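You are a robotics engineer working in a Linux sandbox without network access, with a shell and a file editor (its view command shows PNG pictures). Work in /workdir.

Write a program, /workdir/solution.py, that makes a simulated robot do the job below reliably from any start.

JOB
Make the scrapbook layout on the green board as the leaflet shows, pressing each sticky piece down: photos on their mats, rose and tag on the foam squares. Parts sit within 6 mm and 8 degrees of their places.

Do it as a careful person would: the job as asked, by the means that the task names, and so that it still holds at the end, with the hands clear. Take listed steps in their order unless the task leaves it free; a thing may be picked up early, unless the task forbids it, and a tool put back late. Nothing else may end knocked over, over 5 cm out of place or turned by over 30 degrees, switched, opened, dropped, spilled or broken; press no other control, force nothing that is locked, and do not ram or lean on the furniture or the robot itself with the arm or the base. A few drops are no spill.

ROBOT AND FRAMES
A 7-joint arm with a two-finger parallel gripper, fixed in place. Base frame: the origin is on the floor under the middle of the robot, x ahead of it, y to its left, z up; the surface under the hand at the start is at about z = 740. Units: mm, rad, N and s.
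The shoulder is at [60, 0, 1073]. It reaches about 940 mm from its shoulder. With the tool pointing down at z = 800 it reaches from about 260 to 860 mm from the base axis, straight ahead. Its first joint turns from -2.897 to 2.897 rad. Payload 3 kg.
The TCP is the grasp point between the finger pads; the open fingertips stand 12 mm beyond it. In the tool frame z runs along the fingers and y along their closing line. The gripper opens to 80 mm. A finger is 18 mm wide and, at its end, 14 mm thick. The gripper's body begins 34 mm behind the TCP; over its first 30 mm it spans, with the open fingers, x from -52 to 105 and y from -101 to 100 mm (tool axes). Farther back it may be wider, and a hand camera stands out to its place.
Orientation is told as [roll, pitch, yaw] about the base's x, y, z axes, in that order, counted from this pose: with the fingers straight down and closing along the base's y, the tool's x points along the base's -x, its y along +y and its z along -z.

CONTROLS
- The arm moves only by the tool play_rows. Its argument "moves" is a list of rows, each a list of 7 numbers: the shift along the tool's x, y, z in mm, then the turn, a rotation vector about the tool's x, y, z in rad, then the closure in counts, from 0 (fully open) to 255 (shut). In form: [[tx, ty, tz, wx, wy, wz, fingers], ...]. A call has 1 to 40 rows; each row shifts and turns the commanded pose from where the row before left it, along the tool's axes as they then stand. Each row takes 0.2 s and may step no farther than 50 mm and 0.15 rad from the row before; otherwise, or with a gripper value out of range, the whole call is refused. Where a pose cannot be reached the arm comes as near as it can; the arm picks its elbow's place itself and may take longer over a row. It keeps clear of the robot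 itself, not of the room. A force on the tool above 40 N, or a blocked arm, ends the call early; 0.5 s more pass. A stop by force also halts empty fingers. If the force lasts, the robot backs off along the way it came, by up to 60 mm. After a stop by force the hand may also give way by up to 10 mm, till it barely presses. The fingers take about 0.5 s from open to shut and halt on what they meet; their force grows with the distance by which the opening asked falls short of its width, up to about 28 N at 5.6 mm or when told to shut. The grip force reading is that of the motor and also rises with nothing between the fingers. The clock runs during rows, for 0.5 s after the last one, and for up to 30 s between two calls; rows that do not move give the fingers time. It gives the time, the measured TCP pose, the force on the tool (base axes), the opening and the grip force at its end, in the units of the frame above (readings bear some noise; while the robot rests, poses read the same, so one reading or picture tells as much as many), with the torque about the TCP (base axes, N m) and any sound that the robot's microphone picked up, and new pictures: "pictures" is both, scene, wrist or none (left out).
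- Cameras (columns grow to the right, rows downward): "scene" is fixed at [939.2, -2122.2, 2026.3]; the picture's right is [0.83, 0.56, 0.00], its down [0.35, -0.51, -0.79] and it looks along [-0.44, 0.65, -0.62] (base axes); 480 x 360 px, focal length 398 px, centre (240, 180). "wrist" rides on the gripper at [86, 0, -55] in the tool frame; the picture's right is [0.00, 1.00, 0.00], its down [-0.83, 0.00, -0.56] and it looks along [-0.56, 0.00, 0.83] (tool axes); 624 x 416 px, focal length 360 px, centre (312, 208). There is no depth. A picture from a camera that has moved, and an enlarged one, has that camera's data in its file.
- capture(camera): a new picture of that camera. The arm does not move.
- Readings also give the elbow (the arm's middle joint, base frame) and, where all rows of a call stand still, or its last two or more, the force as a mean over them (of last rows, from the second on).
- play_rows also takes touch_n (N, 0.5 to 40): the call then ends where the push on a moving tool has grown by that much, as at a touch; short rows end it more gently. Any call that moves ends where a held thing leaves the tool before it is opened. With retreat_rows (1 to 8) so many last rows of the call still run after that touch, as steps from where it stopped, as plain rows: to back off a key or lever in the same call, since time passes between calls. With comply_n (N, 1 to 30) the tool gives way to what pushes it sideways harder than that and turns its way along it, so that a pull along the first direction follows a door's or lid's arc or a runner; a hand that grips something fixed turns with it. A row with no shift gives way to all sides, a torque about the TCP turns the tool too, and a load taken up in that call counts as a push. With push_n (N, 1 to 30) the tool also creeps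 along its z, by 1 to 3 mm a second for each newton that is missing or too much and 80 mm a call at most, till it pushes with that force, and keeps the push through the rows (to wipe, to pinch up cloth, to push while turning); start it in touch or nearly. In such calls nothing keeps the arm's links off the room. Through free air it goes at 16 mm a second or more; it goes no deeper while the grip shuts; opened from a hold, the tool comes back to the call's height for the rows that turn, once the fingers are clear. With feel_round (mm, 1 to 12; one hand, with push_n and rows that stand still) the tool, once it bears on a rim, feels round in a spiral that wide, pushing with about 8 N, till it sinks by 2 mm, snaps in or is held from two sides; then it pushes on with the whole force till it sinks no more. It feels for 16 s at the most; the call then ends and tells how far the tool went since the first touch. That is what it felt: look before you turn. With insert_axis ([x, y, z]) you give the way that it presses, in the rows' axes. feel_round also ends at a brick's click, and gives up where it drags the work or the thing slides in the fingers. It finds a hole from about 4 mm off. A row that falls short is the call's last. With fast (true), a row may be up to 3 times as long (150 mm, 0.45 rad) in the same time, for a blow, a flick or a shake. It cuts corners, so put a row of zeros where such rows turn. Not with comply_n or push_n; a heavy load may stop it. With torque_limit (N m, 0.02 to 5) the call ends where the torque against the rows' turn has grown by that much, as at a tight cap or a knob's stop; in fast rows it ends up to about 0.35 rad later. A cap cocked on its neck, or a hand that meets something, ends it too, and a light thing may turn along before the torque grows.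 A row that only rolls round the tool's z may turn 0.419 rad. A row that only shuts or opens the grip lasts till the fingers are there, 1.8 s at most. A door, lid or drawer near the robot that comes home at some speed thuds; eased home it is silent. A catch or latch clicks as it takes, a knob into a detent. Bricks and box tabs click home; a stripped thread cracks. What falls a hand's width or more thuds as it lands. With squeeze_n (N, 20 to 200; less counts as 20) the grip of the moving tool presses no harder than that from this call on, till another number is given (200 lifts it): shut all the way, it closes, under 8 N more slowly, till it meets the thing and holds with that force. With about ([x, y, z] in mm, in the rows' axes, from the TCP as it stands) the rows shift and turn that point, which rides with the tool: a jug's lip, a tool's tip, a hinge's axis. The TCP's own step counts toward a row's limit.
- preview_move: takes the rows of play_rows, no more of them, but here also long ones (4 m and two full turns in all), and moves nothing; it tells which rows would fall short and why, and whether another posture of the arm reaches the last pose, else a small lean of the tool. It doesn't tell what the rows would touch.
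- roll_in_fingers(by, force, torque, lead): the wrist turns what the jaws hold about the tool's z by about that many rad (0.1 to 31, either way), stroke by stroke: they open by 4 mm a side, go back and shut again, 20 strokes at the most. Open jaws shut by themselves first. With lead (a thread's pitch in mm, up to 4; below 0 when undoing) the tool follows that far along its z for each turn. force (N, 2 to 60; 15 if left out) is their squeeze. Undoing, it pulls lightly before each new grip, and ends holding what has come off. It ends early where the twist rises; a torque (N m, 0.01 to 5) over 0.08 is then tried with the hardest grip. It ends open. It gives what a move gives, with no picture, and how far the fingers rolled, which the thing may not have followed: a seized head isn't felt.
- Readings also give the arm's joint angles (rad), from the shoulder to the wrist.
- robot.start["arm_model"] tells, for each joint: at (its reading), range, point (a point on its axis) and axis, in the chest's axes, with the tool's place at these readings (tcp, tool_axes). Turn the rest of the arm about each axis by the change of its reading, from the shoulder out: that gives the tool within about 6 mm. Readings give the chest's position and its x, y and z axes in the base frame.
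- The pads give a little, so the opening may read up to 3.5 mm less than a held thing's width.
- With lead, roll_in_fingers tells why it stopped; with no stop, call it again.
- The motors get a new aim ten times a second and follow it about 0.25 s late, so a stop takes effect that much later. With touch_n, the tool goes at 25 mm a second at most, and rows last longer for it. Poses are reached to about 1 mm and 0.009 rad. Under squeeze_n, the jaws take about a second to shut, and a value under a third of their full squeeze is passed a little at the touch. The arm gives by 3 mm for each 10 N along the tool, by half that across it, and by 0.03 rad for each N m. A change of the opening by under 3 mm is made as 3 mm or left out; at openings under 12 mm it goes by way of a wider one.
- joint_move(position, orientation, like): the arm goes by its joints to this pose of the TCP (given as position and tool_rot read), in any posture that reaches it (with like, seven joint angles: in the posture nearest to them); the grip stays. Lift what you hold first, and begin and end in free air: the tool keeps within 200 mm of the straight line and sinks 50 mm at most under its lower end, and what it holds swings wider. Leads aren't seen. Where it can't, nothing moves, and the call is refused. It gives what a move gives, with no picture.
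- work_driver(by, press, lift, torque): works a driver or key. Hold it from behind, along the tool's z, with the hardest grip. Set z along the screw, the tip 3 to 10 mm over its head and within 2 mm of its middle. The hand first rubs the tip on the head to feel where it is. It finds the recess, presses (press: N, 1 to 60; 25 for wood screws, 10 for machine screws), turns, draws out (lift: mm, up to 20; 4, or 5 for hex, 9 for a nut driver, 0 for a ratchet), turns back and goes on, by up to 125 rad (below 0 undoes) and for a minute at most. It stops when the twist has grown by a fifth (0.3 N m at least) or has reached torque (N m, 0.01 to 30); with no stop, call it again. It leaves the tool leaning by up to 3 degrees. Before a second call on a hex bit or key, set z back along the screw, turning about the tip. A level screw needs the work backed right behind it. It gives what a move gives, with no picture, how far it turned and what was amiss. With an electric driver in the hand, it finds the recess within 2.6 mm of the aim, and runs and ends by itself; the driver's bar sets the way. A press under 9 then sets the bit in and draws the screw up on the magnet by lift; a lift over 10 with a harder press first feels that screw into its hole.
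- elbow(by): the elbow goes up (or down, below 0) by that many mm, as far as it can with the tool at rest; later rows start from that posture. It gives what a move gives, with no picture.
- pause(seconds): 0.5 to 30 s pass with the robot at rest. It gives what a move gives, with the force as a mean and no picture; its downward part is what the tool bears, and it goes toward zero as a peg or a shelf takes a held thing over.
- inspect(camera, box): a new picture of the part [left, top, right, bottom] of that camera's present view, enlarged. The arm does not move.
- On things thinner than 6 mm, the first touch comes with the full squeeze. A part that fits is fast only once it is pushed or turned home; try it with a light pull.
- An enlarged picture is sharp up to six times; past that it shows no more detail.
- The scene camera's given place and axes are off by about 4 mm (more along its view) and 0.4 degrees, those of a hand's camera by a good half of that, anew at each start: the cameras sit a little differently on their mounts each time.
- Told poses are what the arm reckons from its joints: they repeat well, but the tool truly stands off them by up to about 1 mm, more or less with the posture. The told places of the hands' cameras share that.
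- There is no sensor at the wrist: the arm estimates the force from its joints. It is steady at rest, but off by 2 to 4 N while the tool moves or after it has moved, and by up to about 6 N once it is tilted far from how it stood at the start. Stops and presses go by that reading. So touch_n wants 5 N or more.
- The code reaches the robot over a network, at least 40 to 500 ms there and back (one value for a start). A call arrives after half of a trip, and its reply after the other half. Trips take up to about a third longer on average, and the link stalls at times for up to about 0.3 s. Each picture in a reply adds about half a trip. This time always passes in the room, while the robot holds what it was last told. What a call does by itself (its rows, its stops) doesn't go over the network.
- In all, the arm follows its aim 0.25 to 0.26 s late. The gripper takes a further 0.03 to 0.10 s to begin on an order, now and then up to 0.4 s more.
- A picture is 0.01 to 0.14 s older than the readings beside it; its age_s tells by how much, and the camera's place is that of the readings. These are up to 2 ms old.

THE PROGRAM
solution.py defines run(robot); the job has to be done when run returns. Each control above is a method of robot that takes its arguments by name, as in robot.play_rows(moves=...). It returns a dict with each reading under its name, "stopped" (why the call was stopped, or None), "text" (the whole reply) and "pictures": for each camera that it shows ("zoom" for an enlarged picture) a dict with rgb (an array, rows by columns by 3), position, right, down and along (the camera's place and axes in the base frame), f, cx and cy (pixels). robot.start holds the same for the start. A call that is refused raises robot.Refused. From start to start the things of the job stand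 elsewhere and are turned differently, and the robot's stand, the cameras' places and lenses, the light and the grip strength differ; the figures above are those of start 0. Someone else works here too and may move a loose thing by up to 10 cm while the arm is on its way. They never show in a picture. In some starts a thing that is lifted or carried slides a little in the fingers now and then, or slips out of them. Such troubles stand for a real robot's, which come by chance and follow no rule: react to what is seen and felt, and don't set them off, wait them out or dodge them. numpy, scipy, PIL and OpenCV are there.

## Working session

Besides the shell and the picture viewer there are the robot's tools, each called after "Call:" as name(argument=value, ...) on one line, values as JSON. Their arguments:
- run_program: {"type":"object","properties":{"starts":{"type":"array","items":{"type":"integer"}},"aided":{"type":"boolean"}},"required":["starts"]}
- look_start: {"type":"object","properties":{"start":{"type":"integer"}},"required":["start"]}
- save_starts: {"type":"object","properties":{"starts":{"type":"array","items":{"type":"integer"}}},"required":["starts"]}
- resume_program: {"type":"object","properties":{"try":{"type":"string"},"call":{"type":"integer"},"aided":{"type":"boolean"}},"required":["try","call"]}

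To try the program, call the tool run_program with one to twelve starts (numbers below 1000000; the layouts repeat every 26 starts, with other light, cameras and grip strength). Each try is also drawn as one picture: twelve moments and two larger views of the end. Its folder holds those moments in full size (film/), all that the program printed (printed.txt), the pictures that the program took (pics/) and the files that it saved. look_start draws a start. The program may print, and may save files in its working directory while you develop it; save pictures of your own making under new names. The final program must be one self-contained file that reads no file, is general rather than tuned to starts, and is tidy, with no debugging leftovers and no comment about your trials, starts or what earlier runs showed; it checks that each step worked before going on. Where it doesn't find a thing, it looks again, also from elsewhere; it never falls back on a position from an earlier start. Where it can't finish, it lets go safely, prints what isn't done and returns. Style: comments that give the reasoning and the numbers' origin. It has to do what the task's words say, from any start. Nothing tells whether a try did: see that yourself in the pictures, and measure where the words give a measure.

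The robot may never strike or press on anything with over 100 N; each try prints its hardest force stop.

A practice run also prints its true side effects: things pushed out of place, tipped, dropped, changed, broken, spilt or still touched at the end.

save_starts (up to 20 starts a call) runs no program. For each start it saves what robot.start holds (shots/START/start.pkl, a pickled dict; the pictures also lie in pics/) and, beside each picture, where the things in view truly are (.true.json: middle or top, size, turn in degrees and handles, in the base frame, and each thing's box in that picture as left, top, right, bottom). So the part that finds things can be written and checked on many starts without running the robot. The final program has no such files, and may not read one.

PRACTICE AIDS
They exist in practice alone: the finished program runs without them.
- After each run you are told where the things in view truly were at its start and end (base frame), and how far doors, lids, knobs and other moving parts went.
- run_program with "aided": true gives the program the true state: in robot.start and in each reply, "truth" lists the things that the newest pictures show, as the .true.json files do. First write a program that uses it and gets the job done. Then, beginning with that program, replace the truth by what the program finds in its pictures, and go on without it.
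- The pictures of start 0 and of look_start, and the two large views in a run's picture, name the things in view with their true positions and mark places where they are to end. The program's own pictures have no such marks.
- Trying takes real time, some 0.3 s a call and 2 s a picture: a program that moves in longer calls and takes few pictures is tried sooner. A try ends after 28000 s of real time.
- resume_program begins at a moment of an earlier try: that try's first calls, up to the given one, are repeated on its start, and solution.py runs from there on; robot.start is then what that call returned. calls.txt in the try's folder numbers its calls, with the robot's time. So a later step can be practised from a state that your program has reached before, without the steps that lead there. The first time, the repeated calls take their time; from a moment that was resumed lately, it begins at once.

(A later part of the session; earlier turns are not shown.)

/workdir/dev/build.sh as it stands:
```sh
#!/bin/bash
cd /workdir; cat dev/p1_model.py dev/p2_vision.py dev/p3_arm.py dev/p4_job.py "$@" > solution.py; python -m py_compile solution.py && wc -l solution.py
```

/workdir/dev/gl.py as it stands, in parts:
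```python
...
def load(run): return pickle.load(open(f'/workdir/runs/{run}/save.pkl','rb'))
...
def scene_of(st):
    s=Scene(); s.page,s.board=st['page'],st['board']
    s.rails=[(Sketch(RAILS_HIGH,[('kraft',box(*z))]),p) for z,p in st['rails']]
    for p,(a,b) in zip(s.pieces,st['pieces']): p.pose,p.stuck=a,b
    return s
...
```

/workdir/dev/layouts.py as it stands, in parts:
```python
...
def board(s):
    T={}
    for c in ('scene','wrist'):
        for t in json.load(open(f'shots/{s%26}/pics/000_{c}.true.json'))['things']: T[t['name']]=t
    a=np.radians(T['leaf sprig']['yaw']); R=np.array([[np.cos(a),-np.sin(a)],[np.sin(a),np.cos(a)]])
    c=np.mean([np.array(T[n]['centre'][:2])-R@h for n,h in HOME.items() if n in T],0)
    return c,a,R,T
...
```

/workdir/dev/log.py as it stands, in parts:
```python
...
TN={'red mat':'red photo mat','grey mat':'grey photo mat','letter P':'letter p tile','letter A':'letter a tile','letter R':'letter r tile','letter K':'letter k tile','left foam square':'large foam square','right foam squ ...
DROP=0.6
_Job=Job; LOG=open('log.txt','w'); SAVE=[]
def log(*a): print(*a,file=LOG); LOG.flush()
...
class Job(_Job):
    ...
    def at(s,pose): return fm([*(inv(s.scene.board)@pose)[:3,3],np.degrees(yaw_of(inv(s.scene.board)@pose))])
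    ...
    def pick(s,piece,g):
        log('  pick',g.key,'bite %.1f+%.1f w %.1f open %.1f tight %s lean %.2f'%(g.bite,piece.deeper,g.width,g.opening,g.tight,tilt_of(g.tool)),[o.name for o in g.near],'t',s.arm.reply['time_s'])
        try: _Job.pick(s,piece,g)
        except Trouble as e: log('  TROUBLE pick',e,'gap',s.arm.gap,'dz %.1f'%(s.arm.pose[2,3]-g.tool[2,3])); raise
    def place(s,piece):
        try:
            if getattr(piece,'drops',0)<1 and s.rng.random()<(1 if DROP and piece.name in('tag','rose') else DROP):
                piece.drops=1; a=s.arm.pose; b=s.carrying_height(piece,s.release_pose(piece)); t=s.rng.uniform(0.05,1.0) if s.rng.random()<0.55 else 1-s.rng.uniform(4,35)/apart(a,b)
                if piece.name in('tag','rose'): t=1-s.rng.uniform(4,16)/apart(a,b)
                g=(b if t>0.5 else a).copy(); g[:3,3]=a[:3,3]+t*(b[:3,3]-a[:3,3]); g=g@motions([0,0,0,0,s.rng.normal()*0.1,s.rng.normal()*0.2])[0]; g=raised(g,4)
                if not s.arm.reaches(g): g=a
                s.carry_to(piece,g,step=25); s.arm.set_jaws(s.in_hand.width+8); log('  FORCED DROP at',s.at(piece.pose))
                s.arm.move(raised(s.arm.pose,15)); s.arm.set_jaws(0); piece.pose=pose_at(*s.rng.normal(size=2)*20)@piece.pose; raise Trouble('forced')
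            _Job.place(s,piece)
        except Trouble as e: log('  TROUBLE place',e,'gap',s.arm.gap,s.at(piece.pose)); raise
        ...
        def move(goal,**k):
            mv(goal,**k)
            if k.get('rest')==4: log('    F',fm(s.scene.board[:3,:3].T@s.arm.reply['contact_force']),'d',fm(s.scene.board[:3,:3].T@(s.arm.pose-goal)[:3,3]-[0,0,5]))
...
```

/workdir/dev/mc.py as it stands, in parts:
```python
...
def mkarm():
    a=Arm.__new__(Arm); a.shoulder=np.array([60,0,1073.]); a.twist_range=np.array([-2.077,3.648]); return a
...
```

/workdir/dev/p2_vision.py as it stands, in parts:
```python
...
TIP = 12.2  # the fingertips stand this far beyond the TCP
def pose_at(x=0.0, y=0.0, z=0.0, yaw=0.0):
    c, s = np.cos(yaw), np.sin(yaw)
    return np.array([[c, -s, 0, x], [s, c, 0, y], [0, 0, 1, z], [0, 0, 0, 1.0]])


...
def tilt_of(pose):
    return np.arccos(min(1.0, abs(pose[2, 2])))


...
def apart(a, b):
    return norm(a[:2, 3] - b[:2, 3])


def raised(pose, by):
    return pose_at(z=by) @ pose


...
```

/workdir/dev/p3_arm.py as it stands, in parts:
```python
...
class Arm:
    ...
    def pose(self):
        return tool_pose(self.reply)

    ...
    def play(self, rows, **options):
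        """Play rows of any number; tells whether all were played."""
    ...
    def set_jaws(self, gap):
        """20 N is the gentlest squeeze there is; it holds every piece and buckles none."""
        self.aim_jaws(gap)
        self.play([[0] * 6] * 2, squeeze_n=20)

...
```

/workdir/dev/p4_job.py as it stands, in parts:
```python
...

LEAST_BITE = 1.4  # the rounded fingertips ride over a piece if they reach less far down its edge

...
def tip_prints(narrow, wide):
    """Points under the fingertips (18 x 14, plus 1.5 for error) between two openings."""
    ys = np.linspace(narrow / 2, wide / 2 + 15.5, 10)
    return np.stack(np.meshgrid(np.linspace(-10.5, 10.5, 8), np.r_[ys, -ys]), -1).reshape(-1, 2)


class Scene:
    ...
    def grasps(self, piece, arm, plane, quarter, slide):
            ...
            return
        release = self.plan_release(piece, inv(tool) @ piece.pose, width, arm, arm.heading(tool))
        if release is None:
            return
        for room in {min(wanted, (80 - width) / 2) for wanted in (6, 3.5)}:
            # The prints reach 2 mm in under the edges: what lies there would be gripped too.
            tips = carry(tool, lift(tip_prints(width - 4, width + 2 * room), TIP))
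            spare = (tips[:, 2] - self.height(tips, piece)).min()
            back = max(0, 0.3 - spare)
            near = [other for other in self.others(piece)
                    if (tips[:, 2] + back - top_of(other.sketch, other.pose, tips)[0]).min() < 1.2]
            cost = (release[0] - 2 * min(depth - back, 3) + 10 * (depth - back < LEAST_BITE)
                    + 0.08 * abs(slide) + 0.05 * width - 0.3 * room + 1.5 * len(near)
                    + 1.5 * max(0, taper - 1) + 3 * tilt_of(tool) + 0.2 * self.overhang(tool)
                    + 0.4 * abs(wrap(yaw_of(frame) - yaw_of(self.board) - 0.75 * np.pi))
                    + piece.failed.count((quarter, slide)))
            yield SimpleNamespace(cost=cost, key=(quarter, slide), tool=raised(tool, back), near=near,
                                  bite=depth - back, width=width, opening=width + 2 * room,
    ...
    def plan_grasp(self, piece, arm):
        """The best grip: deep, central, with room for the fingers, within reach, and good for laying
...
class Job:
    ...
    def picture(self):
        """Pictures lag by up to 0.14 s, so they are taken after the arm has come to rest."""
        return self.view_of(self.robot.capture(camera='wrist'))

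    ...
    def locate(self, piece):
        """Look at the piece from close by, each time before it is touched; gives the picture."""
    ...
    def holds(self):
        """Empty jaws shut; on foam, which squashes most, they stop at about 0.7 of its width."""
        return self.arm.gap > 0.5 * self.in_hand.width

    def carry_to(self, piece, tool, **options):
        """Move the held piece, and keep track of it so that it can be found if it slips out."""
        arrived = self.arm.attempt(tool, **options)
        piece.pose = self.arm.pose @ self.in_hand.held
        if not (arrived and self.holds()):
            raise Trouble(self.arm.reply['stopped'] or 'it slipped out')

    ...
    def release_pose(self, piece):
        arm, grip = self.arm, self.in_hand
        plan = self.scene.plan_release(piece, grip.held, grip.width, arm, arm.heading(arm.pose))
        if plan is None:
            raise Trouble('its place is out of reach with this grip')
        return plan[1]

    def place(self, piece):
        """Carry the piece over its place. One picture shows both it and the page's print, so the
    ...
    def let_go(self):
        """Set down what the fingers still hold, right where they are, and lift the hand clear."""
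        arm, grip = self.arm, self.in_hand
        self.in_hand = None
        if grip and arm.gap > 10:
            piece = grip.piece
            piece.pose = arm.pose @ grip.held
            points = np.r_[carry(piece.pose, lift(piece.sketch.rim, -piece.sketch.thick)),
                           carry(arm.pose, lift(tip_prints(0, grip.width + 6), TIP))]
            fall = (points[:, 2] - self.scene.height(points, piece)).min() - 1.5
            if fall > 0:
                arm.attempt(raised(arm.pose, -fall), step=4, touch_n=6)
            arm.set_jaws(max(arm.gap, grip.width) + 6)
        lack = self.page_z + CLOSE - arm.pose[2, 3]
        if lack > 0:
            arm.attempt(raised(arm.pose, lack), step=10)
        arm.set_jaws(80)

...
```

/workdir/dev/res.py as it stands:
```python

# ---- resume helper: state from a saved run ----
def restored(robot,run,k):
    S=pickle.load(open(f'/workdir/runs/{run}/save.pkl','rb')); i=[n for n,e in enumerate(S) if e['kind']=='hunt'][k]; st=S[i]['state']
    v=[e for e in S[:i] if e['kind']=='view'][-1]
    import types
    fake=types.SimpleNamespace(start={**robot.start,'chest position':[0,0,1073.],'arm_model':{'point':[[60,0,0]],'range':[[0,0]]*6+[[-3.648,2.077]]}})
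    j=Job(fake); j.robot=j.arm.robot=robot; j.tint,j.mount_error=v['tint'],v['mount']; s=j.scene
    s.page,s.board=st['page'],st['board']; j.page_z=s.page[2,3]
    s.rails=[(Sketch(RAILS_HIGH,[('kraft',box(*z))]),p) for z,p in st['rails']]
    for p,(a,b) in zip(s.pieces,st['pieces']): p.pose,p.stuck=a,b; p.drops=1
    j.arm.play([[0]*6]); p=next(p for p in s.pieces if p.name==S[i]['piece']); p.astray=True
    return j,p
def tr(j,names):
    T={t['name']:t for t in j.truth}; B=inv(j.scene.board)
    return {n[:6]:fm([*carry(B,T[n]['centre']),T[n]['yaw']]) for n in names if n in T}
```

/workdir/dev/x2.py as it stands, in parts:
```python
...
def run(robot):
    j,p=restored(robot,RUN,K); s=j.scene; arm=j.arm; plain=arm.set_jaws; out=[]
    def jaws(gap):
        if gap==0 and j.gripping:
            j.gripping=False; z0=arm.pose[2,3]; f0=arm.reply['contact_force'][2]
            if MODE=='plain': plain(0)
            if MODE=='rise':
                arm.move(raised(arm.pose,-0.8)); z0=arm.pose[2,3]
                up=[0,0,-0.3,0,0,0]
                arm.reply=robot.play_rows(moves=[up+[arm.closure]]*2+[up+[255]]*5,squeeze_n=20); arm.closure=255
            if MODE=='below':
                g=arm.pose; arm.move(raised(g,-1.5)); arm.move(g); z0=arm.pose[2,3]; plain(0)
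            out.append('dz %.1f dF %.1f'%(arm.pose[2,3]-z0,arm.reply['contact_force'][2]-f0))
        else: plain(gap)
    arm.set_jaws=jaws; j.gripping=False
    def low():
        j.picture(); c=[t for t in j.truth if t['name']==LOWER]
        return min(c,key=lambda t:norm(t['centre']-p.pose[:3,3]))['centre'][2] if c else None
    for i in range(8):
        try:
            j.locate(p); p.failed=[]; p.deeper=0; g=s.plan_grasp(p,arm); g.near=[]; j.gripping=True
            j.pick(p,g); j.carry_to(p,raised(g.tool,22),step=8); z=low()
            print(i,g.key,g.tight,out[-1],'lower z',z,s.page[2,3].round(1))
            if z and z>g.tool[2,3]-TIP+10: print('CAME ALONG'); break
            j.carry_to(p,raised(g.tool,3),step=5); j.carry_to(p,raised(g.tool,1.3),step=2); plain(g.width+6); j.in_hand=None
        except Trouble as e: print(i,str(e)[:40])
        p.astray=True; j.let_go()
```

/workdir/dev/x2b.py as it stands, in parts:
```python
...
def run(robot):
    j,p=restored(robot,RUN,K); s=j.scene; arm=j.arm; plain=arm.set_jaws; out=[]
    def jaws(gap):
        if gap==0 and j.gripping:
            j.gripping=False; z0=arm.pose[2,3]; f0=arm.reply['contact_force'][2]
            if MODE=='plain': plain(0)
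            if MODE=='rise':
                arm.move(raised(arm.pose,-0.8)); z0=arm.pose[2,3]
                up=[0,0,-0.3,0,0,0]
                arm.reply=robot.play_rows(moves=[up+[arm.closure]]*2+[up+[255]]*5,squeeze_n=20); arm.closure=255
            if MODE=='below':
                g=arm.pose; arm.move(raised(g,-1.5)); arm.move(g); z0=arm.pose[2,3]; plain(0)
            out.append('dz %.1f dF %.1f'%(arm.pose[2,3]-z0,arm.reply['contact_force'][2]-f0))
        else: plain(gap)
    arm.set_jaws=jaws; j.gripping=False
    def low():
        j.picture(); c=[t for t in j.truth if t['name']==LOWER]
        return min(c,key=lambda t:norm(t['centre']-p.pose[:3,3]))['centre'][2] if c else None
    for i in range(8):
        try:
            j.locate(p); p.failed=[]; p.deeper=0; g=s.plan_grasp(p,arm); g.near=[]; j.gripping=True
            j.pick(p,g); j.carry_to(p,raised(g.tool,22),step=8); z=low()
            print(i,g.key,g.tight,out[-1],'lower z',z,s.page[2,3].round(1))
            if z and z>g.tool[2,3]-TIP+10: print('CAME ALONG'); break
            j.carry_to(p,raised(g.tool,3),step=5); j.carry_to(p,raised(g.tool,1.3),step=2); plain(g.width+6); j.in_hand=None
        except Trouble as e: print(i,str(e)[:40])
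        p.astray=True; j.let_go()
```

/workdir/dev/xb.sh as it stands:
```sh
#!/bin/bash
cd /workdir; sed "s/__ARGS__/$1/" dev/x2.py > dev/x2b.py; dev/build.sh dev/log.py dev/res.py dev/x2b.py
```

Call:
resume_program(try="031_start722", call=203, aided=true)

```text
start 722: the program crashed; ended at 460 s after 12 calls; force stops 0; side effects: none; picture: runs/037_start722/film.png
truly, at the start (base frame, mm): large foam square middle [375.0, 283.0, 755.0], turned -45.0 degrees; journaling tag middle [470.0, 223.0, 754.0], turned -45.0 degrees; leaf sprig middle [460.0, 332.0, 754.0], turned -45.0 degrees; letter p tile middle [622.0, 361.0, 754.0], turned -45.0 degrees; letter a tile middle [527.0, 456.0, 754.0], turned -45.0 degrees; letter r tile middle [559.0, 297.0, 754.0], turned -45.0 degrees; letter k tile middle [575.0, 408.0, 754.0], turned -45.0 degrees; facing page middle [304.0, 516.0, 747.0], turned -45.0 degrees; green project board middle [304.0, 516.0, 746.0], turned -45.0 degrees
truly, at the end (base frame, mm): grey photo mat middle [277.0, 482.0, 748.0], turned -45.0 degrees; red photo mat middle [313.0, 393.0, 748.0], turned -45.0 degrees; lake photo middle [49.0, 623.0, 755.0], turned -44.0 degrees; large foam square middle [145.0, 650.0, 755.0], turned -47.0 degrees; chipboard rose middle [75.0, 599.0, 754.0], turned -45.0 degrees; facing page middle [305.0, 518.0, 747.0], turned -45.0 degrees; green project board middle [305.0, 517.0, 746.0], turned -45.0 degrees
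(1, 0) False rose z [754.0] | next 3
Traceback (most recent call last):
  File "solution.py", line 1464, in run
    j.carry_to(p,raised(goal,14),step=25); j.carry_to(p,goal,step=4); arm.set_jaws(60); j.in_hand=None
    ~~~~~~~~~~^^^^^^^^^^^^^^^^^^^^^^^^^^^
  File "solution.py", line 1054, in carry_to
    raise Trouble(self.arm.reply['stopped'] or 'it slipped out')
<run_path>.Trouble: stopped in row 5: the held thing left the tool; the commanded pose is now the measured one
```

```bash
cd /workdir && cat > dev/x3.py <<'E'

def run(robot):
    j,p=restored(robot,'031_start722',10); s=j.scene; arm=j.arm; N=['lake photo','chipboard rose']; rose=s.pieces[-1]
    p.pose=s.board@pose_at(-325,-107.7,9); p.astray=False; j.let_go(); last='start'
    for i,fall in enumerate(HEIGHTS):
      try:
        j.locate(p); p.failed=[]; g=s.plan_grasp(p,arm); g.near=[]; j.pick(p,g); j.carry_to(p,raised(arm.pose,10)); j.picture()
        z=[t['centre'][2] for t in j.truth if t['name']==N[1]]; print(last,z,end='; ')
        if z and z[0]>765: break
        if z: t=[t for t in j.truth if t['name']==N[1]][0]; rose.pose=raised(pose_at(*t['centre'],np.radians(t['yaw'])),1)
        goal=rose.pose@pose_at(-19,0,2+fall)@inv(j.in_hand.held)
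        j.carry_to(p,raised(goal,14),step=25); j.carry_to(p,goal,step=4); arm.set_jaws(60); j.in_hand=None
        p.pose=rose.pose@pose_at(-19,0,2); last=fall
      except Trouble as e: last='SLIP'; p.astray=True
      j.let_go()
HEIGHTS=[3,3,6,6,6,9,9,9,13,13,13,18,18,18,25,25,25,25]
E
dev/build.sh dev/log.py dev/res.py dev/x3.py
```

```text
1469 solution.py
```

Call:
resume_program(try="031_start722", call=203, aided=true)

```text
start 722: the program ran to its end; ended at 567 s after 90 calls; force stops 0; side effects: pg photo b is still touched; picture: runs/038_start722/film.png
truly, at the start (base frame, mm): large foam square middle [375.0, 283.0, 755.0], turned -45.0 degrees; journaling tag middle [470.0, 223.0, 754.0], turned -45.0 degrees; leaf sprig middle [460.0, 332.0, 754.0], turned -45.0 degrees; letter p tile middle [622.0, 361.0, 754.0], turned -45.0 degrees; letter a tile middle [527.0, 456.0, 754.0], turned -45.0 degrees; letter r tile middle [559.0, 297.0, 754.0], turned -45.0 degrees; letter k tile middle [575.0, 408.0, 754.0], turned -45.0 degrees; facing page middle [304.0, 516.0, 747.0], turned -45.0 degrees; green project board middle [304.0, 516.0, 746.0], turned -45.0 degrees
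truly, at the end (base frame, mm): grey photo mat middle [277.0, 482.0, 748.0], turned -45.0 degrees; red photo mat middle [313.0, 393.0, 748.0], turned -45.0 degrees; lake photo middle [61.0, 612.0, 779.0], turned -45.0 degrees; large foam square middle [145.0, 650.0, 755.0], turned -47.0 degrees; chipboard rose middle [75.0, 599.0, 777.0], turned -45.0 degrees; facing page middle [305.0, 518.0, 747.0], turned -45.0 degrees; green project board middle [305.0, 517.0, 746.0], turned -45.0 degrees
start [754.0]; 3 [754.0]; 3 [754.0]; 6 [754.0]; 6 [754.0]; 6 [754.0]; 9 [777.0];
```

```bash
cd /workdir && sed -i 's/^HEIGHTS=.*/HEIGHTS=[5,5,5,5,6,6,6,6,7,7,7,7,8,8,8,8,9,9,9,9,10,10,10,10,12,12,12,12]/' dev/x3.py && dev/build.sh dev/log.py dev/res.py dev/x3.py
```

```text
1469 solution.py
```

Call:
resume_program(try="031_start722", call=203, aided=true)

```text
start 722: the program ran to its end; ended at 607 s after 120 calls; force stops 0; side effects: pg photo b is still touched; pg rose is still touched; picture: runs/039_start722/film.png
truly, at the start (base frame, mm): large foam square middle [375.0, 283.0, 755.0], turned -45.0 degrees; journaling tag middle [470.0, 223.0, 754.0], turned -45.0 degrees; leaf sprig middle [460.0, 332.0, 754.0], turned -45.0 degrees; letter p tile middle [622.0, 361.0, 754.0], turned -45.0 degrees; letter a tile middle [527.0, 456.0, 754.0], turned -45.0 degrees; letter r tile middle [559.0, 297.0, 754.0], turned -45.0 degrees; letter k tile middle [575.0, 408.0, 754.0], turned -45.0 degrees; facing page middle [304.0, 516.0, 747.0], turned -45.0 degrees; green project board middle [304.0, 516.0, 746.0], turned -45.0 degrees
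truly, at the end (base frame, mm): grey photo mat middle [277.0, 482.0, 748.0], turned -45.0 degrees; red photo mat middle [313.0, 393.0, 748.0], turned -45.0 degrees; lake photo middle [63.0, 613.0, 779.0], turned -45.0 degrees; large foam square middle [145.0, 650.0, 755.0], turned -47.0 degrees; chipboard rose middle [75.0, 599.0, 777.0], turned -45.0 degrees; facing page middle [305.0, 518.0, 747.0], turned -45.0 degrees; green project board middle [305.0, 517.0, 746.0], turned -45.0 degrees
start [754.0]; 5 [754.0]; 5 [754.0]; 5 [754.0]; 5 [754.0]; 6 [754.0]; 6 [754.0]; 6 [754.0]; 6 [777.0];
```

```bash
cd /workdir && sed -i 's/^HEIGHTS=.*/HEIGHTS=[16]*20/' dev/x3.py && dev/build.sh dev/log.py dev/res.py dev/x3.py
```

```text
1469 solution.py
```

Call:
resume_program(try="031_start722", call=203, aided=true)

```text
start 722: the program ran to its end; ended at 594 s after 112 calls; force stops 0; side effects: pg photo b is still touched; picture: runs/040_start722/film.png
truly, at the start (base frame, mm): large foam square middle [375.0, 283.0, 755.0], turned -45.0 degrees; journaling tag middle [470.0, 223.0, 754.0], turned -45.0 degrees; leaf sprig middle [460.0, 332.0, 754.0], turned -45.0 degrees; letter p tile middle [622.0, 361.0, 754.0], turned -45.0 degrees; letter a tile middle [527.0, 456.0, 754.0], turned -45.0 degrees; letter r tile middle [559.0, 297.0, 754.0], turned -45.0 degrees; letter k tile middle [575.0, 408.0, 754.0], turned -45.0 degrees; facing page middle [304.0, 516.0, 747.0], turned -45.0 degrees; green project board middle [304.0, 516.0, 746.0], turned -45.0 degrees
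truly, at the end (base frame, mm): grey photo mat middle [277.0, 482.0, 748.0], turned -45.0 degrees; red photo mat middle [313.0, 393.0, 748.0], turned -45.0 degrees; lake photo middle [62.0, 612.0, 779.0], turned -45.0 degrees; large foam square middle [145.0, 650.0, 755.0], turned -47.0 degrees; chipboard rose middle [75.0, 599.0, 777.0], turned -45.0 degrees; facing page middle [305.0, 518.0, 747.0], turned -45.0 degrees; green project board middle [305.0, 517.0, 746.0], turned -45.0 degrees
start [754.0]; 16 [754.0]; 16 [754.0]; 16 [754.0]; 16 [754.0]; 16 [754.0]; 16 [754.0]; 16 [777.0];
```

```bash
cd /workdir && python - <<'E'
p='dev/x3.py'; s=open(p).read()
s=s.replace("    for i,fall in enumerate(HEIGHTS):","""    plain=arm.set_jaws
    def jaws(gap):
        if gap==0 and MODE=='rise':
            arm.move(raised(arm.pose,-1.0)); up=[0,0,-0.25,0,0,0]
            arm.reply=robot.play_rows(moves=[up+[arm.closure]]*1+[up+[255]]*6,squeeze_n=20); arm.closure=255
        else: plain(gap)
    arm.set_jaws=jaws
    for i,fall in enumerate(HEIGHTS):""")
s=s.replace("HEIGHTS=[16]*20","HEIGHTS=[13]*24; MODE='rise'")
open(p,'w').write(s)
E
dev/build.sh dev/log.py dev/res.py dev/x3.py
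```

```text
1476 solution.py
```

Call:
resume_program(try="031_start722", call=203, aided=true)

```text
start 722: the program ran to its end; ended at 599 s after 111 calls; force stops 0; side effects: pg photo b is still touched; picture: runs/041_start722/film.png
truly, at the start (base frame, mm): large foam square middle [375.0, 283.0, 755.0], turned -45.0 degrees; journaling tag middle [470.0, 223.0, 754.0], turned -45.0 degrees; leaf sprig middle [460.0, 332.0, 754.0], turned -45.0 degrees; letter p tile middle [622.0, 361.0, 754.0], turned -45.0 degrees; letter a tile middle [527.0, 456.0, 754.0], turned -45.0 degrees; letter r tile middle [559.0, 297.0, 754.0], turned -45.0 degrees; letter k tile middle [575.0, 408.0, 754.0], turned -45.0 degrees; facing page middle [304.0, 516.0, 747.0], turned -45.0 degrees; green project board middle [304.0, 516.0, 746.0], turned -45.0 degrees
truly, at the end (base frame, mm): grey photo mat middle [277.0, 482.0, 748.0], turned -45.0 degrees; red photo mat middle [313.0, 393.0, 748.0], turned -45.0 degrees; lake photo middle [62.0, 613.0, 780.0], turned -45.0 degrees; large foam square middle [145.0, 650.0, 755.0], turned -47.0 degrees; chipboard rose middle [75.0, 599.0, 778.0], turned -45.0 degrees; facing page middle [305.0, 518.0, 747.0], turned -45.0 degrees; green project board middle [305.0, 517.0, 746.0], turned -45.0 degrees
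start [754.0]; 13 [754.0]; 13 [754.0]; 13 [754.0]; 13 [754.0]; 13 [754.0]; 13 [754.0]; 13 [778.0];
```

```bash
cd /workdir && sed -i 's/    for i in range(8):/    j.let_go()\n    for i in range(3):/' dev/x2.py && dev/xb.sh "'031_start722',10,'chipboard rose','plain'"
```

```text
1483 solution.py
```

Call:
resume_program(try="031_start722", call=210, aided=true)

```text
start 722: the program ran to its end; ended at 594 s after 76 calls; force stops 0; side effects: none; picture: runs/042_start722/film.png
truly, at the start (base frame, mm): large foam square middle [375.0, 283.0, 755.0], turned -45.0 degrees; journaling tag middle [470.0, 223.0, 754.0], turned -45.0 degrees; leaf sprig middle [460.0, 332.0, 754.0], turned -45.0 degrees; letter p tile middle [622.0, 361.0, 754.0], turned -45.0 degrees; letter a tile middle [527.0, 456.0, 754.0], turned -45.0 degrees; letter r tile middle [559.0, 297.0, 754.0], turned -45.0 degrees; letter k tile middle [575.0, 408.0, 754.0], turned -45.0 degrees; facing page middle [304.0, 516.0, 747.0], turned -45.0 degrees; green project board middle [304.0, 516.0, 746.0], turned -45.0 degrees
truly, at the end (base frame, mm): grey photo mat middle [277.0, 482.0, 748.0], turned -45.0 degrees; red photo mat middle [313.0, 393.0, 748.0], turned -45.0 degrees; lake photo middle [289.0, 413.0, 750.0], turned -25.0 degrees; facing page middle [305.0, 518.0, 747.0], turned -45.0 degrees; green project board middle [305.0, 517.0, 746.0], turned -45.0 degrees; scrapbook layout leaflet middle [523.0, 752.0, 873.0], turned -34.0 degrees
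0 (1, 0) True dz 0.2 dF 0.2 lower z None 747.5
1 the fingers did not keep hold of it
2 (1, 0) True dz 0.1 dF -0.2 lower z None 747.5
```

```bash
cd /workdir && cat > dev/x4.py <<'E'

def run(robot):
    print({k:robot.start[k] for k in('position','finger_gap','contact_force','stopped','time_s')})
    j,p=restored(robot,'031_start722',10); s=j.scene; arm=j.arm; N=['lake photo','chipboard rose']
    print(s.__class__ and j.at(arm.pose)); j.let_go(); j.locate(p); print(tr(j,N))
    g=s.plan_grasp(p,arm); g.near=[]; j.pick(p,g); j.picture(); print(tr(j,N))
E
dev/build.sh dev/log.py dev/res.py dev/x4.py; sed -n 205,216p runs/031_start722/calls.txt; head -3 runs/031_start722/calls.txt
```

```text
1459 solution.py
205 444.6 s capture
206 446.5 s play_rows
207 448.3 s play_rows
208 450.4 s play_rows
209 451.8 s play_rows
210 453.5 s play_rows
211 455.1 s play_rows
212 456.7 s play_rows
213 458.9 s play_rows
214 460.2 s play_rows
215 461.4 s play_rows
216 461.7 s capture
1 0.2 s capture
2 2.8 s play_rows
3 3.0 s capture
```

Call:
resume_program(try="031_start722", call=211, aided=true)

```text
start 722: the program ran to its end; ended at 519 s after 28 calls; force stops 0; side effects: pg photo b is still touched; picture: runs/043_start722/film.png
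truly, at the start (base frame, mm): large foam square middle [375.0, 283.0, 755.0], turned -45.0 degrees; journaling tag middle [470.0, 223.0, 754.0], turned -45.0 degrees; leaf sprig middle [460.0, 332.0, 754.0], turned -45.0 degrees; letter p tile middle [622.0, 361.0, 754.0], turned -45.0 degrees; letter a tile middle [527.0, 456.0, 754.0], turned -45.0 degrees; letter r tile middle [559.0, 297.0, 754.0], turned -45.0 degrees; letter k tile middle [575.0, 408.0, 754.0], turned -45.0 degrees; facing page middle [304.0, 516.0, 747.0], turned -45.0 degrees; green project board middle [304.0, 516.0, 746.0], turned -45.0 degrees
truly, at the end (base frame, mm): grey photo mat middle [277.0, 482.0, 748.0], turned -45.0 degrees; red photo mat middle [313.0, 393.0, 748.0], turned -45.0 degrees; lake photo middle [288.0, 413.0, 767.0], turned -25.0 degrees; facing page middle [305.0, 518.0, 747.0], turned -45.0 degrees; green project board middle [305.0, 517.0, 746.0], turned -45.0 degrees; scrapbook layout leaflet middle [523.0, 752.0, 873.0], turned -34.0 degrees
{'position': [287.1, 412.8, 772.6], 'finger_gap': 49.2, 'contact_force': [0.9, -2.4, 1.5], 'stopped': None, 'time_s': 457.5}
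[61.2 -84.6 26.7 20.2]
{'lake p': '[61.7 -83.8 4.0 -25.0]'}
{'lake p': '[61.7 -83.8 21.0 -25.0]'}
```

```bash
cd /workdir && python - <<'E'
p='dev/p4_job.py'; s=open(p).read()
def rep(a,b):
    global s
    assert s.count(a)==1,a
    s=s.replace(a,b)
rep('''        arm, grip = self.arm, self.in_hand
        self.in_hand = None
        if grip and arm.gap > 10:
''','''        arm, grip = self.arm, self.in_hand
        if grip:
            # Jaws that have just lost a piece are still closing. They must not be lowered: they
            # would press it onto whatever it fell on.
            arm.play([[0] * 6] * 3)
        if grip and self.holds():
''')
rep('''            arm.set_jaws(max(arm.gap, grip.width) + 6)
        lack''','''            arm.set_jaws(max(arm.gap, grip.width) + 6)
        self.in_hand = None
        lack''')
rep('''            back = max(0, 0.3 - spare)
''','''            # They keep 0.3 mm clear; less if aslant, as the fingertips' outer edges are rounded.
            back = max(0, 0.3 - 10 * min(tilt_of(plane), 0.04) - spare)
''')
open(p,'w').write(s)
E
cat > dev/g6.py <<'E'
exec(open('/workdir/dev/mc.py').read().split("if __name__")[0])
S=load('031_start722'); arm=mkarm()
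for e in S:
    if e['kind']=='believes' and e['piece']=='grey mat' and len(e['views'])==2:
        s=scene_of(e['state']); p=s.pieces[1]; p.pose=e['pose']; g=s.plan_grasp(p,arm)
        print(e['views'],(inv(s.board)@p.pose)[:3,3].round(1),g.key,'bite %.1f'%g.bite,g.tight,[o.name for o in g.near],np.degrees(tilt_of(g.tool)).round(1))
E
python dev/g6.py
```

```text
[20, 21] [-126.1    1.9    3.5] (0, 4) bite 1.7 True [] 0.0
[25, 26] [-165.5   26.2    3.1] (0, 4) bite 1.4 True [] 2.0
[29, 30] [-170.1  -27.1    2.9] (0, -28) bite 1.4 True [] 1.7
[33, 34] [-170.4   -2.1    3. ] (0, 14) bite 1.4 True [] 1.8
[37, 38] [-171.5  -40.4    2.9] (0, -9) bite 1.4 True [] 1.7
[41, 42] [-172.    -0.6    2.9] (0, 21) bite 1.3 True [] 1.8
[45, 46] [-171.1   58.8    2.9] (0, -33) bite 1.4 True [] 1.9
[49, 50] [-176.   34.    3.] (0, -14) bite 1.6 True [] 1.4
[53, 54] [-166.1   31.3    3.1] (0, -9) bite 1.6 True [] 1.6
[57, 58] [-155.2   27.     3.4] (0, 4) bite 1.7 True [] 1.9
```

```bash
cd /workdir && python - <<'E'
import re
p='dev/p4_job.py'; s=open(p).read()
def rep(a,b):
    global s
    assert s.count(a)==1,a
    s=s.replace(a,b)
rep('''            # They keep 0.3 mm clear; less if aslant, as the fingertips' outer edges are rounded.
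            back = max(0, 0.3 - 10 * min(tilt_of(plane), 0.04) - spare)
''','''            back = max(0, 0.3 - spare)
''')
rep('''    """Points under the fingertips (18 x 14, plus 1.5 for error) between two openings."""
    ys = np.linspace(narrow / 2, wide / 2 + 15.5, 10)
    return np.stack(np.meshgrid(np.linspace(-10.5, 10.5, 8), np.r_[ys, -ys]), -1).reshape(-1, 2)
''','''    """Points in the tool's frame that the fingertips (18 x 14, plus 1.5 for error) sweep between
    two openings. The tips are rounded, so half a millimetre is taken off towards the outside."""
    ys = np.linspace(narrow / 2, wide / 2 + 15.5, 10)
    return np.array([(x, side * y, TIP - 0.04 * max(0, y - wide / 2 - 2))
                     for x in np.linspace(-10.5, 10.5, 8) for y in ys for side in (1, -1)])
''')
s,n=re.subn(r'lift\((tip_prints\([^()]*\)), TIP\)',r'\1',s); print(n)
open(p,'w').write(s)
E
grep -n tip_prints dev/p4_job.py; python dev/g6.py
```

```text
4
35:def tip_prints(narrow, wide):
149:            tips = carry(tool, tip_prints(width, width + 6))
182:            tips = carry(tool, tip_prints(width - 4, width + 2 * room))
500:        tips = carry(tool, tip_prints(0, self.in_hand.width))
633:                           carry(arm.pose, tip_prints(0, grip.width + 6))]
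[20, 21] [-126.1    1.9    3.5] (0, 4) bite 1.7 True [] 0.0
[25, 26] [-165.5   26.2    3.1] (0, 4) bite 1.5 True [] 2.0
[29, 30] [-170.1  -27.1    2.9] (0, -28) bite 1.5 True [] 1.7
[33, 34] [-170.4   -2.1    3. ] (0, 14) bite 1.5 True [] 1.8
[37, 38] [-171.5  -40.4    2.9] (0, -9) bite 1.5 True [] 1.7
[41, 42] [-172.    -0.6    2.9] (0, 21) bite 1.4 True [] 1.8
[45, 46] [-171.1   58.8    2.9] (0, -21) bite 1.4 True [] 1.9
[49, 50] [-176.   34.    3.] (0, -14) bite 1.6 True [] 1.4
[53, 54] [-166.1   31.3    3.1] (0, -9) bite 1.7 True [] 1.6
[57, 58] [-155.2   27.     3.4] (0, 4) bite 1.8 True [] 1.9
```

```bash
cd /workdir && sed -i 's/^LEAST_BITE = 1.4/LEAST_BITE = 1.3/' dev/p4_job.py && python - <<'E'
p='dev/log.py'; s=open(p).read()
s=s.replace("(1 if DROP and piece.name in('tag','rose') else DROP)","DROP").replace("DROP=0.6","DROP=0.8")
s=s.replace("                if piece.name in('tag','rose'): t=1-s.rng.uniform(4,16)/apart(a,b)\n","")
s=s.replace("s.rng.random()<0.55 else","s.rng.random()<0.85 else").replace("s.rng.normal()*0.1,s.rng.normal()*0.2","s.rng.normal()*0.08,s.rng.normal()*0.1")
open(p,'w').write(s)
E
grep -n "DROP" dev/log.py | cut -c1-150; dev/build.sh dev/log.py
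```

```text
6:DROP=0.8
52:            if getattr(piece,'drops',0)<1 and s.rng.random()<DROP:
56:                s.carry_to(piece,g,step=25); s.arm.set_jaws(s.in_hand.width+8); log('  FORCED DROP at',s.at(piece.pose))
1442 solution.py
```

Call:
run_program(starts=[801,804,807,810,813,816,819,822], aided=true)

```text
start 801: the program ran to its end; ended at 994 s after 567 calls; force stops 0; side effects: none; picture: runs/044_start801/film.png
truly, at the start (base frame, mm): grey photo mat middle [570.0, 480.0, 754.0], turned -90.0 degrees; azalea photo middle [570.0, 375.0, 754.0], turned -90.0 degrees; red photo mat middle [465.0, 475.0, 754.0], turned -90.0 degrees; lake photo middle [370.0, 475.0, 754.0], turned -90.0 degrees; large foam square middle [465.0, 365.0, 755.0], turned -90.0 degrees; large foam square middle [365.0, -65.0, 755.0], turned -90.0 degrees; chipboard rose middle [375.0, 370.0, 754.0], turned -90.0 degrees; journaling tag middle [390.0, -175.0, 754.0], turned -90.0 degrees; leaf sprig middle [460.0, -90.0, 754.0], turned -90.0 degrees; letter p tile middle [595.0, -185.0, 754.0], turned -90.0 degrees; letter a tile middle [595.0, -50.0, 754.0], turned -90.0 degrees; letter r tile middle [505.0, -185.0, 754.0], turned -90.0 degrees; letter k tile middle [595.0, -118.0, 754.0], turned -90.0 degrees; facing page middle [480.0, 150.0, 747.0], turned -90.0 degrees; green project board middle [480.0, 150.0, 746.0], turned -90.0 degrees
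truly, at the end (base frame, mm): grey photo mat middle [436.0, 145.0, 748.0], turned -90.0 degrees; azalea photo middle [434.0, 145.0, 750.0], turned -90.0 degrees; red photo mat middle [399.0, 53.0, 748.0], turned -90.0 degrees; lake photo middle [402.0, 54.0, 750.0], turned -88.0 degrees; chipboard rose middle [465.0, 201.0, 753.0], turned -90.0 degrees; journaling tag middle [454.0, 56.0, 753.0], turned -90.0 degrees; leaf sprig middle [393.0, 212.0, 749.0], turned -91.0 degrees; letter p tile middle [522.0, 155.0, 749.0], turned -90.0 degrees; letter a tile middle [522.0, 110.0, 749.0], turned -90.0 degrees; letter r tile middle [522.0, 68.0, 749.0], turned -90.0 degrees; letter k tile middle [522.0, 27.0, 749.0], turned -90.0 degrees; facing page middle [480.0, 150.0, 747.0], turned -90.0 degrees; green project board middle [480.0, 150.0, 746.0], turned -90.0 degrees; scrapbook layout leaflet middle [787.0, 273.0, 873.0], turned -83.0 degrees
All pieces are pressed down on their places.

start 804: the program ran to its end; ended at 683 s after 437 calls; force stops 0; side effects: none; picture: runs/044_start804/film.png
truly, at the start (base frame, mm): grey photo mat middle [670.0, 530.0, 754.0], turned -90.0 degrees; azalea photo middle [670.0, 425.0, 754.0], turned -90.0 degrees; red photo mat middle [565.0, 525.0, 754.0], turned -90.0 degrees; lake photo middle [470.0, 525.0, 754.0], turned -90.0 degrees; large foam square middle [565.0, 415.0, 755.0], turned -90.0 degrees; large foam square middle [465.0, -15.0, 755.0], turned -90.0 degrees; chipboard rose middle [475.0, 420.0, 754.0], turned -90.0 degrees; journaling tag middle [490.0, -125.0, 754.0], turned -90.0 degrees; leaf sprig middle [560.0, -40.0, 754.0], turned -90.0 degrees; letter p tile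 middle [695.0, -135.0, 754.0], turned -90.0 degrees; letter a tile middle [695.0, 0.0, 754.0], turned -90.0 degrees; letter r tile middle [605.0, -135.0, 754.0], turned -90.0 degrees; letter k tile middle [695.0, -68.0, 754.0], turned -90.0 degrees; facing page middle [580.0, 200.0, 747.0], turned -90.0 degrees; green project board middle [580.0, 200.0, 746.0], turned -90.0 degrees
truly, at the end (base frame, mm): grey photo mat middle [534.0, 196.0, 748.0], turned -90.0 degrees; azalea photo middle [534.0, 196.0, 750.0], turned -90.0 degrees; red photo mat middle [498.0, 106.0, 748.0], turned -90.0 degrees; lake photo middle [498.0, 107.0, 750.0], turned -90.0 degrees; chipboard rose middle [564.0, 250.0, 753.0], turned -90.0 degrees; journaling tag middle [553.0, 106.0, 753.0], turned -91.0 degrees; leaf sprig middle [493.0, 263.0, 748.0], turned -91.0 degrees; letter p tile middle [623.0, 204.0, 749.0], turned -89.0 degrees; letter a tile middle [622.0, 162.0, 749.0], turned -91.0 degrees; letter r tile middle [622.0, 120.0, 749.0], turned -90.0 degrees; letter k tile middle [621.0, 77.0, 749.0], turned -90.0 degrees; facing page middle [579.0, 201.0, 747.0], turned -90.0 degrees; green project board middle [580.0, 200.0, 746.0], turned -90.0 degrees; scrapbook layout leaflet middle [885.0, 320.0, 873.0], turned -92.0 degrees
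All pieces are pressed down on their places.

start 807: the program ran to its end; ended at 814 s after 526 calls; force stops 0; side effects: none; picture: runs/044_start807/film.png
truly, at the start (base frame, mm): grey photo mat middle [170.0, 636.0, 754.0], turned -45.0 degrees; azalea photo middle [244.0, 562.0, 754.0], turned -45.0 degrees; red photo mat middle [99.0, 559.0, 754.0], turned -45.0 degrees; lake photo middle [32.0, 491.0, 754.0], turned -45.0 degrees; large foam square middle [410.0, 106.0, 755.0], turned -45.0 degrees; journaling tag middle [506.0, 46.0, 754.0], turned -45.0 degrees; leaf sprig middle [495.0, 156.0, 754.0], turned -45.0 degrees; letter p tile middle [658.0, 184.0, 754.0], turned -45.0 degrees; letter a tile middle [562.0, 279.0, 754.0], turned -45.0 degrees; letter r tile middle [594.0, 120.0, 754.0], turned -45.0 degrees; letter k tile middle [610.0, 231.0, 754.0], turned -45.0 degrees; facing page middle [339.0, 339.0, 747.0], turned -45.0 degrees; green project board middle [339.0, 339.0, 746.0], turned -45.0 degrees
truly, at the end (base frame, mm): grey photo mat middle [312.0, 306.0, 748.0], turned -45.0 degrees; azalea photo middle [311.0, 306.0, 750.0], turned -45.0 degrees; red photo mat middle [349.0, 217.0, 748.0], turned -44.0 degrees; lake photo middle [349.0, 217.0, 750.0], turned -45.0 degrees; chipboard rose middle [294.0, 364.0, 753.0], turned -45.0 degrees; journaling tag middle [388.0, 254.0, 753.0], turned -44.0 degrees; leaf sprig middle [236.0, 323.0, 748.0], turned -46.0 degrees; letter p tile middle [368.0, 373.0, 749.0], turned -44.0 degrees; letter a tile middle [397.0, 342.0, 749.0], turned -45.0 degrees; letter r tile middle [428.0, 312.0, 749.0], turned -46.0 degrees; letter k tile middle [458.0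, 281.0, 749.0], turned -45.0 degrees; facing page middle [340.0, 340.0, 747.0], turned -45.0 degrees; green project board middle [339.0, 339.0, 746.0], turned -45.0 degrees; scrapbook layout leaflet middle [515.0, 583.0, 873.0], turned -51.0 degrees
All pieces are pressed down on their places.

start 810: the program ran to its end; ended at 894 s after 540 calls; force stops 0; side effects: none; picture: runs/044_start810/film.png
truly, at the start (base frame, mm): journaling tag middle [390.0, -125.0, 754.0], turned -90.0 degrees; leaf sprig middle [460.0, -40.0, 754.0], turned -90.0 degrees; letter p tile middle [595.0, -135.0, 754.0], turned -90.0 degrees; letter a tile middle [595.0, 0.0, 754.0], turned -90.0 degrees; letter r tile middle [505.0, -135.0, 754.0], turned -90.0 degrees; letter k tile middle [595.0, -68.0, 754.0], turned -90.0 degrees; facing page middle [480.0, 200.0, 747.0], turned -90.0 degrees; green project board middle [480.0, 200.0, 746.0], turned -90.0 degrees; scrapbook layout leaflet middle [781.0, 214.0, 873.0], turned -91.0 degrees
truly, at the end (base frame, mm): grey photo mat middle [436.0, 197.0, 748.0], turned -90.0 degrees; azalea photo middle [435.0, 195.0, 750.0], turned -89.0 degrees; red photo mat middle [398.0, 108.0, 748.0], turned -90.0 degrees; lake photo middle [396.0, 108.0, 750.0], turned -87.0 degrees; chipboard rose middle [466.0, 250.0, 753.0], turned -90.0 degrees; journaling tag middle [453.0, 107.0, 753.0], turned -90.0 degrees; leaf sprig middle [395.0, 264.0, 748.0], turned -90.0 degrees; letter p tile middle [523.0, 205.0, 749.0], turned -90.0 degrees; letter a tile middle [523.0, 163.0, 749.0], turned -89.0 degrees; letter r tile middle [523.0, 120.0, 749.0], turned -90.0 degrees; letter k tile middle [522.0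, 77.0, 749.0], turned -89.0 degrees; facing page middle [481.0, 201.0, 747.0], turned -90.0 degrees; green project board middle [480.0, 200.0, 746.0], turned -90.0 degrees; scrapbook layout leaflet middle [781.0, 214.0, 873.0], turned -91.0 degrees
All pieces are pressed down on their places.

start 813: the program ran to its end; ended at 915 s after 576 calls; force stops 0; side effects: none; picture: runs/044_start813/film.png
truly, at the start (base frame, mm): grey photo mat middle [276.0, 742.0, 754.0], turned -45.0 degrees; azalea photo middle [350.0, 668.0, 754.0], turned -45.0 degrees; red photo mat middle [205.0, 665.0, 754.0], turned -45.0 degrees; lake photo middle [138.0, 598.0, 754.0], turned -45.0 degrees; large foam square middle [283.0, 587.0, 755.0], turned -45.0 degrees; large foam square middle [516.0, 212.0, 755.0], turned -45.0 degrees; chipboard rose middle [216.0, 527.0, 754.0], turned -45.0 degrees; journaling tag middle [612.0, 152.0, 754.0], turned -45.0 degrees; leaf sprig middle [601.0, 262.0, 754.0], turned -45.0 degrees; facing page middle [445.0, 445.0, 747.0], turned -45.0 degrees; green project board middle [445.0, 445.0, 746.0], turned -45.0 degrees
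truly, at the end (base frame, mm): grey photo mat middle [418.0, 411.0, 748.0], turned -45.0 degrees; azalea photo middle [416.0, 411.0, 750.0], turned -46.0 degrees; red photo mat middle [455.0, 321.0, 748.0], turned -45.0 degrees; lake photo middle [456.0, 321.0, 750.0], turned -46.0 degrees; chipboard rose middle [400.0, 469.0, 753.0], turned -46.0 degrees; journaling tag middle [494.0, 358.0, 753.0], turned -45.0 degrees; leaf sprig middle [342.0, 430.0, 748.0], turned -46.0 degrees; letter p tile middle [474.0, 479.0, 749.0], turned -45.0 degrees; letter a tile middle [502.0, 448.0, 749.0], turned -45.0 degrees; letter r tile middle [534.0, 418.0, 749.0], turned -45.0 degrees; letter k tile middle [565.0, 387.0, 749.0], turned -45.0 degrees; facing page middle [447.0, 446.0, 747.0], turned -45.0 degrees; green project board middle [446.0, 446.0, 746.0], turned -45.0 degrees; scrapbook layout leaflet middle [721.0, 635.0, 873.0], turned -29.0 degrees
All pieces are pressed down on their places.

start 816: the program ran to its end; ended at 772 s after 495 calls; force stops 0; side effects: none; picture: runs/044_start816/film.png
truly, at the start (base frame, mm): grey photo mat middle [240.0, 778.0, 754.0], turned -45.0 degrees; azalea photo middle [315.0, 704.0, 754.0], turned -45.0 degrees; red photo mat middle [170.0, 700.0, 754.0], turned -45.0 degrees; lake photo middle [103.0, 633.0, 754.0], turned -45.0 degrees; large foam square middle [481.0, 247.0, 755.0], turned -45.0 degrees; chipboard rose middle [180.0, 562.0, 754.0], turned -45.0 degrees; journaling tag middle [576.0, 187.0, 754.0], turned -45.0 degrees; leaf sprig middle [566.0, 297.0, 754.0], turned -45.0 degrees; letter p tile middle [728.0, 325.0, 754.0], turned -45.0 degrees; letter a tile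 middle [633.0, 421.0, 754.0], turned -45.0 degrees; letter r tile middle [665.0, 262.0, 754.0], turned -45.0 degrees; letter k tile middle [681.0, 373.0, 754.0], turned -45.0 degrees; facing page middle [410.0, 481.0, 747.0], turned -45.0 degrees; green project board middle [410.0, 481.0, 746.0], turned -45.0 degrees
truly, at the end (base frame, mm): grey photo mat middle [383.0, 447.0, 748.0], turned -45.0 degrees; azalea photo middle [383.0, 447.0, 750.0], turned -45.0 degrees; red photo mat middle [421.0, 358.0, 748.0], turned -44.0 degrees; lake photo middle [418.0, 356.0, 750.0], turned -45.0 degrees; chipboard rose middle [365.0, 506.0, 753.0], turned -44.0 degrees; journaling tag middle [460.0, 395.0, 753.0], turned -44.0 degrees; leaf sprig middle [306.0, 465.0, 748.0], turned -44.0 degrees; letter p tile middle [438.0, 514.0, 749.0], turned -46.0 degrees; letter a tile middle [469.0, 484.0, 749.0], turned -46.0 degrees; letter r tile middle [499.0, 454.0, 749.0], turned -45.0 degrees; letter k tile middle [529.0, 424.0, 749.0], turned -45.0 degrees; facing page middle [411.0, 482.0, 747.0], turned -45.0 degrees; green project board middle [410.0, 481.0, 746.0], turned -45.0 degrees; scrapbook layout leaflet middle [540.0, 772.0, 873.0], turned -46.0 degrees
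All pieces are pressed down on their places.

start 819: the program ran to its end; ended at 762 s after 493 calls; force stops 0; side effects: none; picture: runs/044_start819/film.png
truly, at the start (base frame, mm): grey photo mat middle [620.0, 480.0, 754.0], turned -90.0 degrees; azalea photo middle [620.0, 375.0, 754.0], turned -90.0 degrees; red photo mat middle [515.0, 475.0, 754.0], turned -90.0 degrees; lake photo middle [420.0, 475.0, 754.0], turned -90.0 degrees; large foam square middle [515.0, 365.0, 755.0], turned -90.0 degrees; large foam square middle [415.0, -65.0, 755.0], turned -90.0 degrees; chipboard rose middle [425.0, 370.0, 754.0], turned -90.0 degrees; journaling tag middle [440.0, -175.0, 754.0], turned -90.0 degrees; leaf sprig middle [510.0, -90.0, 754.0], turned -90.0 degrees; letter p tile middle [645.0, -185.0, 754.0], turned -90.0 degrees; letter a tile middle [645.0, -50.0, 754.0], turned -90.0 degrees; letter r tile middle [555.0, -185.0, 754.0], turned -90.0 degrees; letter k tile middle [645.0, -118.0, 754.0], turned -90.0 degrees; facing page middle [530.0, 150.0, 747.0], turned -90.0 degrees; green project board middle [530.0, 150.0, 746.0], turned -90.0 degrees
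truly, at the end (base frame, mm): grey photo mat middle [484.0, 145.0, 748.0], turned -90.0 degrees; azalea photo middle [483.0, 145.0, 750.0], turned -90.0 degrees; red photo mat middle [445.0, 56.0, 748.0], turned -91.0 degrees; lake photo middle [446.0, 55.0, 750.0], turned -91.0 degrees; chipboard rose middle [512.0, 197.0, 753.0], turned -90.0 degrees; journaling tag middle [501.0, 55.0, 753.0], turned -91.0 degrees; leaf sprig middle [443.0, 211.0, 748.0], turned -91.0 degrees; letter p tile middle [570.0, 154.0, 749.0], turned -91.0 degrees; letter a tile middle [570.0, 111.0, 749.0], turned -89.0 degrees; letter r tile middle [569.0, 67.0, 749.0], turned -90.0 degrees; letter k tile middle [569.0, 26.0, 749.0], turned -90.0 degrees; facing page middle [528.0, 149.0, 747.0], turned -90.0 degrees; green project board middle [530.0, 150.0, 746.0], turned -90.0 degrees; scrapbook layout leaflet middle [835.0, 256.0, 873.0], turned -86.0 degrees
All pieces are pressed down on their places.

start 822: the program ran to its end; ended at 874 s after 600 calls; force stops 0; side effects: none; picture: runs/044_start822/film.png
truly, at the start (base frame, mm): grey photo mat middle [240.0, 778.0, 754.0], turned -45.0 degrees; azalea photo middle [315.0, 704.0, 754.0], turned -45.0 degrees; red photo mat middle [170.0, 700.0, 754.0], turned -45.0 degrees; lake photo middle [103.0, 633.0, 754.0], turned -45.0 degrees; large foam square middle [247.0, 622.0, 755.0], turned -45.0 degrees; large foam square middle [481.0, 247.0, 755.0], turned -45.0 degrees; chipboard rose middle [180.0, 562.0, 754.0], turned -45.0 degrees; journaling tag middle [576.0, 187.0, 754.0], turned -45.0 degrees; leaf sprig middle [566.0, 297.0, 754.0], turned -45.0 degrees; letter p tile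 middle [728.0, 325.0, 754.0], turned -45.0 degrees; letter a tile middle [633.0, 421.0, 754.0], turned -45.0 degrees; letter r tile middle [665.0, 262.0, 754.0], turned -45.0 degrees; letter k tile middle [681.0, 373.0, 754.0], turned -45.0 degrees
truly, at the end (base frame, mm): grey photo mat middle [383.0, 445.0, 748.0], turned -45.0 degrees; azalea photo middle [384.0, 445.0, 750.0], turned -45.0 degrees; red photo mat middle [420.0, 356.0, 748.0], turned -45.0 degrees; lake photo middle [420.0, 355.0, 750.0], turned -45.0 degrees; chipboard rose middle [364.0, 504.0, 753.0], turned -45.0 degrees; journaling tag middle [459.0, 395.0, 753.0], turned -44.0 degrees; leaf sprig middle [306.0, 464.0, 748.0], turned -46.0 degrees; letter p tile middle [437.0, 513.0, 749.0], turned -45.0 degrees; letter a tile middle [469.0, 482.0, 749.0], turned -45.0 degrees; letter r tile middle [497.0, 452.0, 749.0], turned -44.0 degrees; letter k tile middle [529.0, 421.0, 749.0], turned -46.0 degrees; facing page middle [410.0, 480.0, 747.0], turned -45.0 degrees; green project board middle [410.0, 481.0, 746.0], turned -45.0 degrees; scrapbook layout leaflet middle [663.0, 669.0, 873.0], turned -47.0 degrees
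All pieces are pressed down on their places.
```

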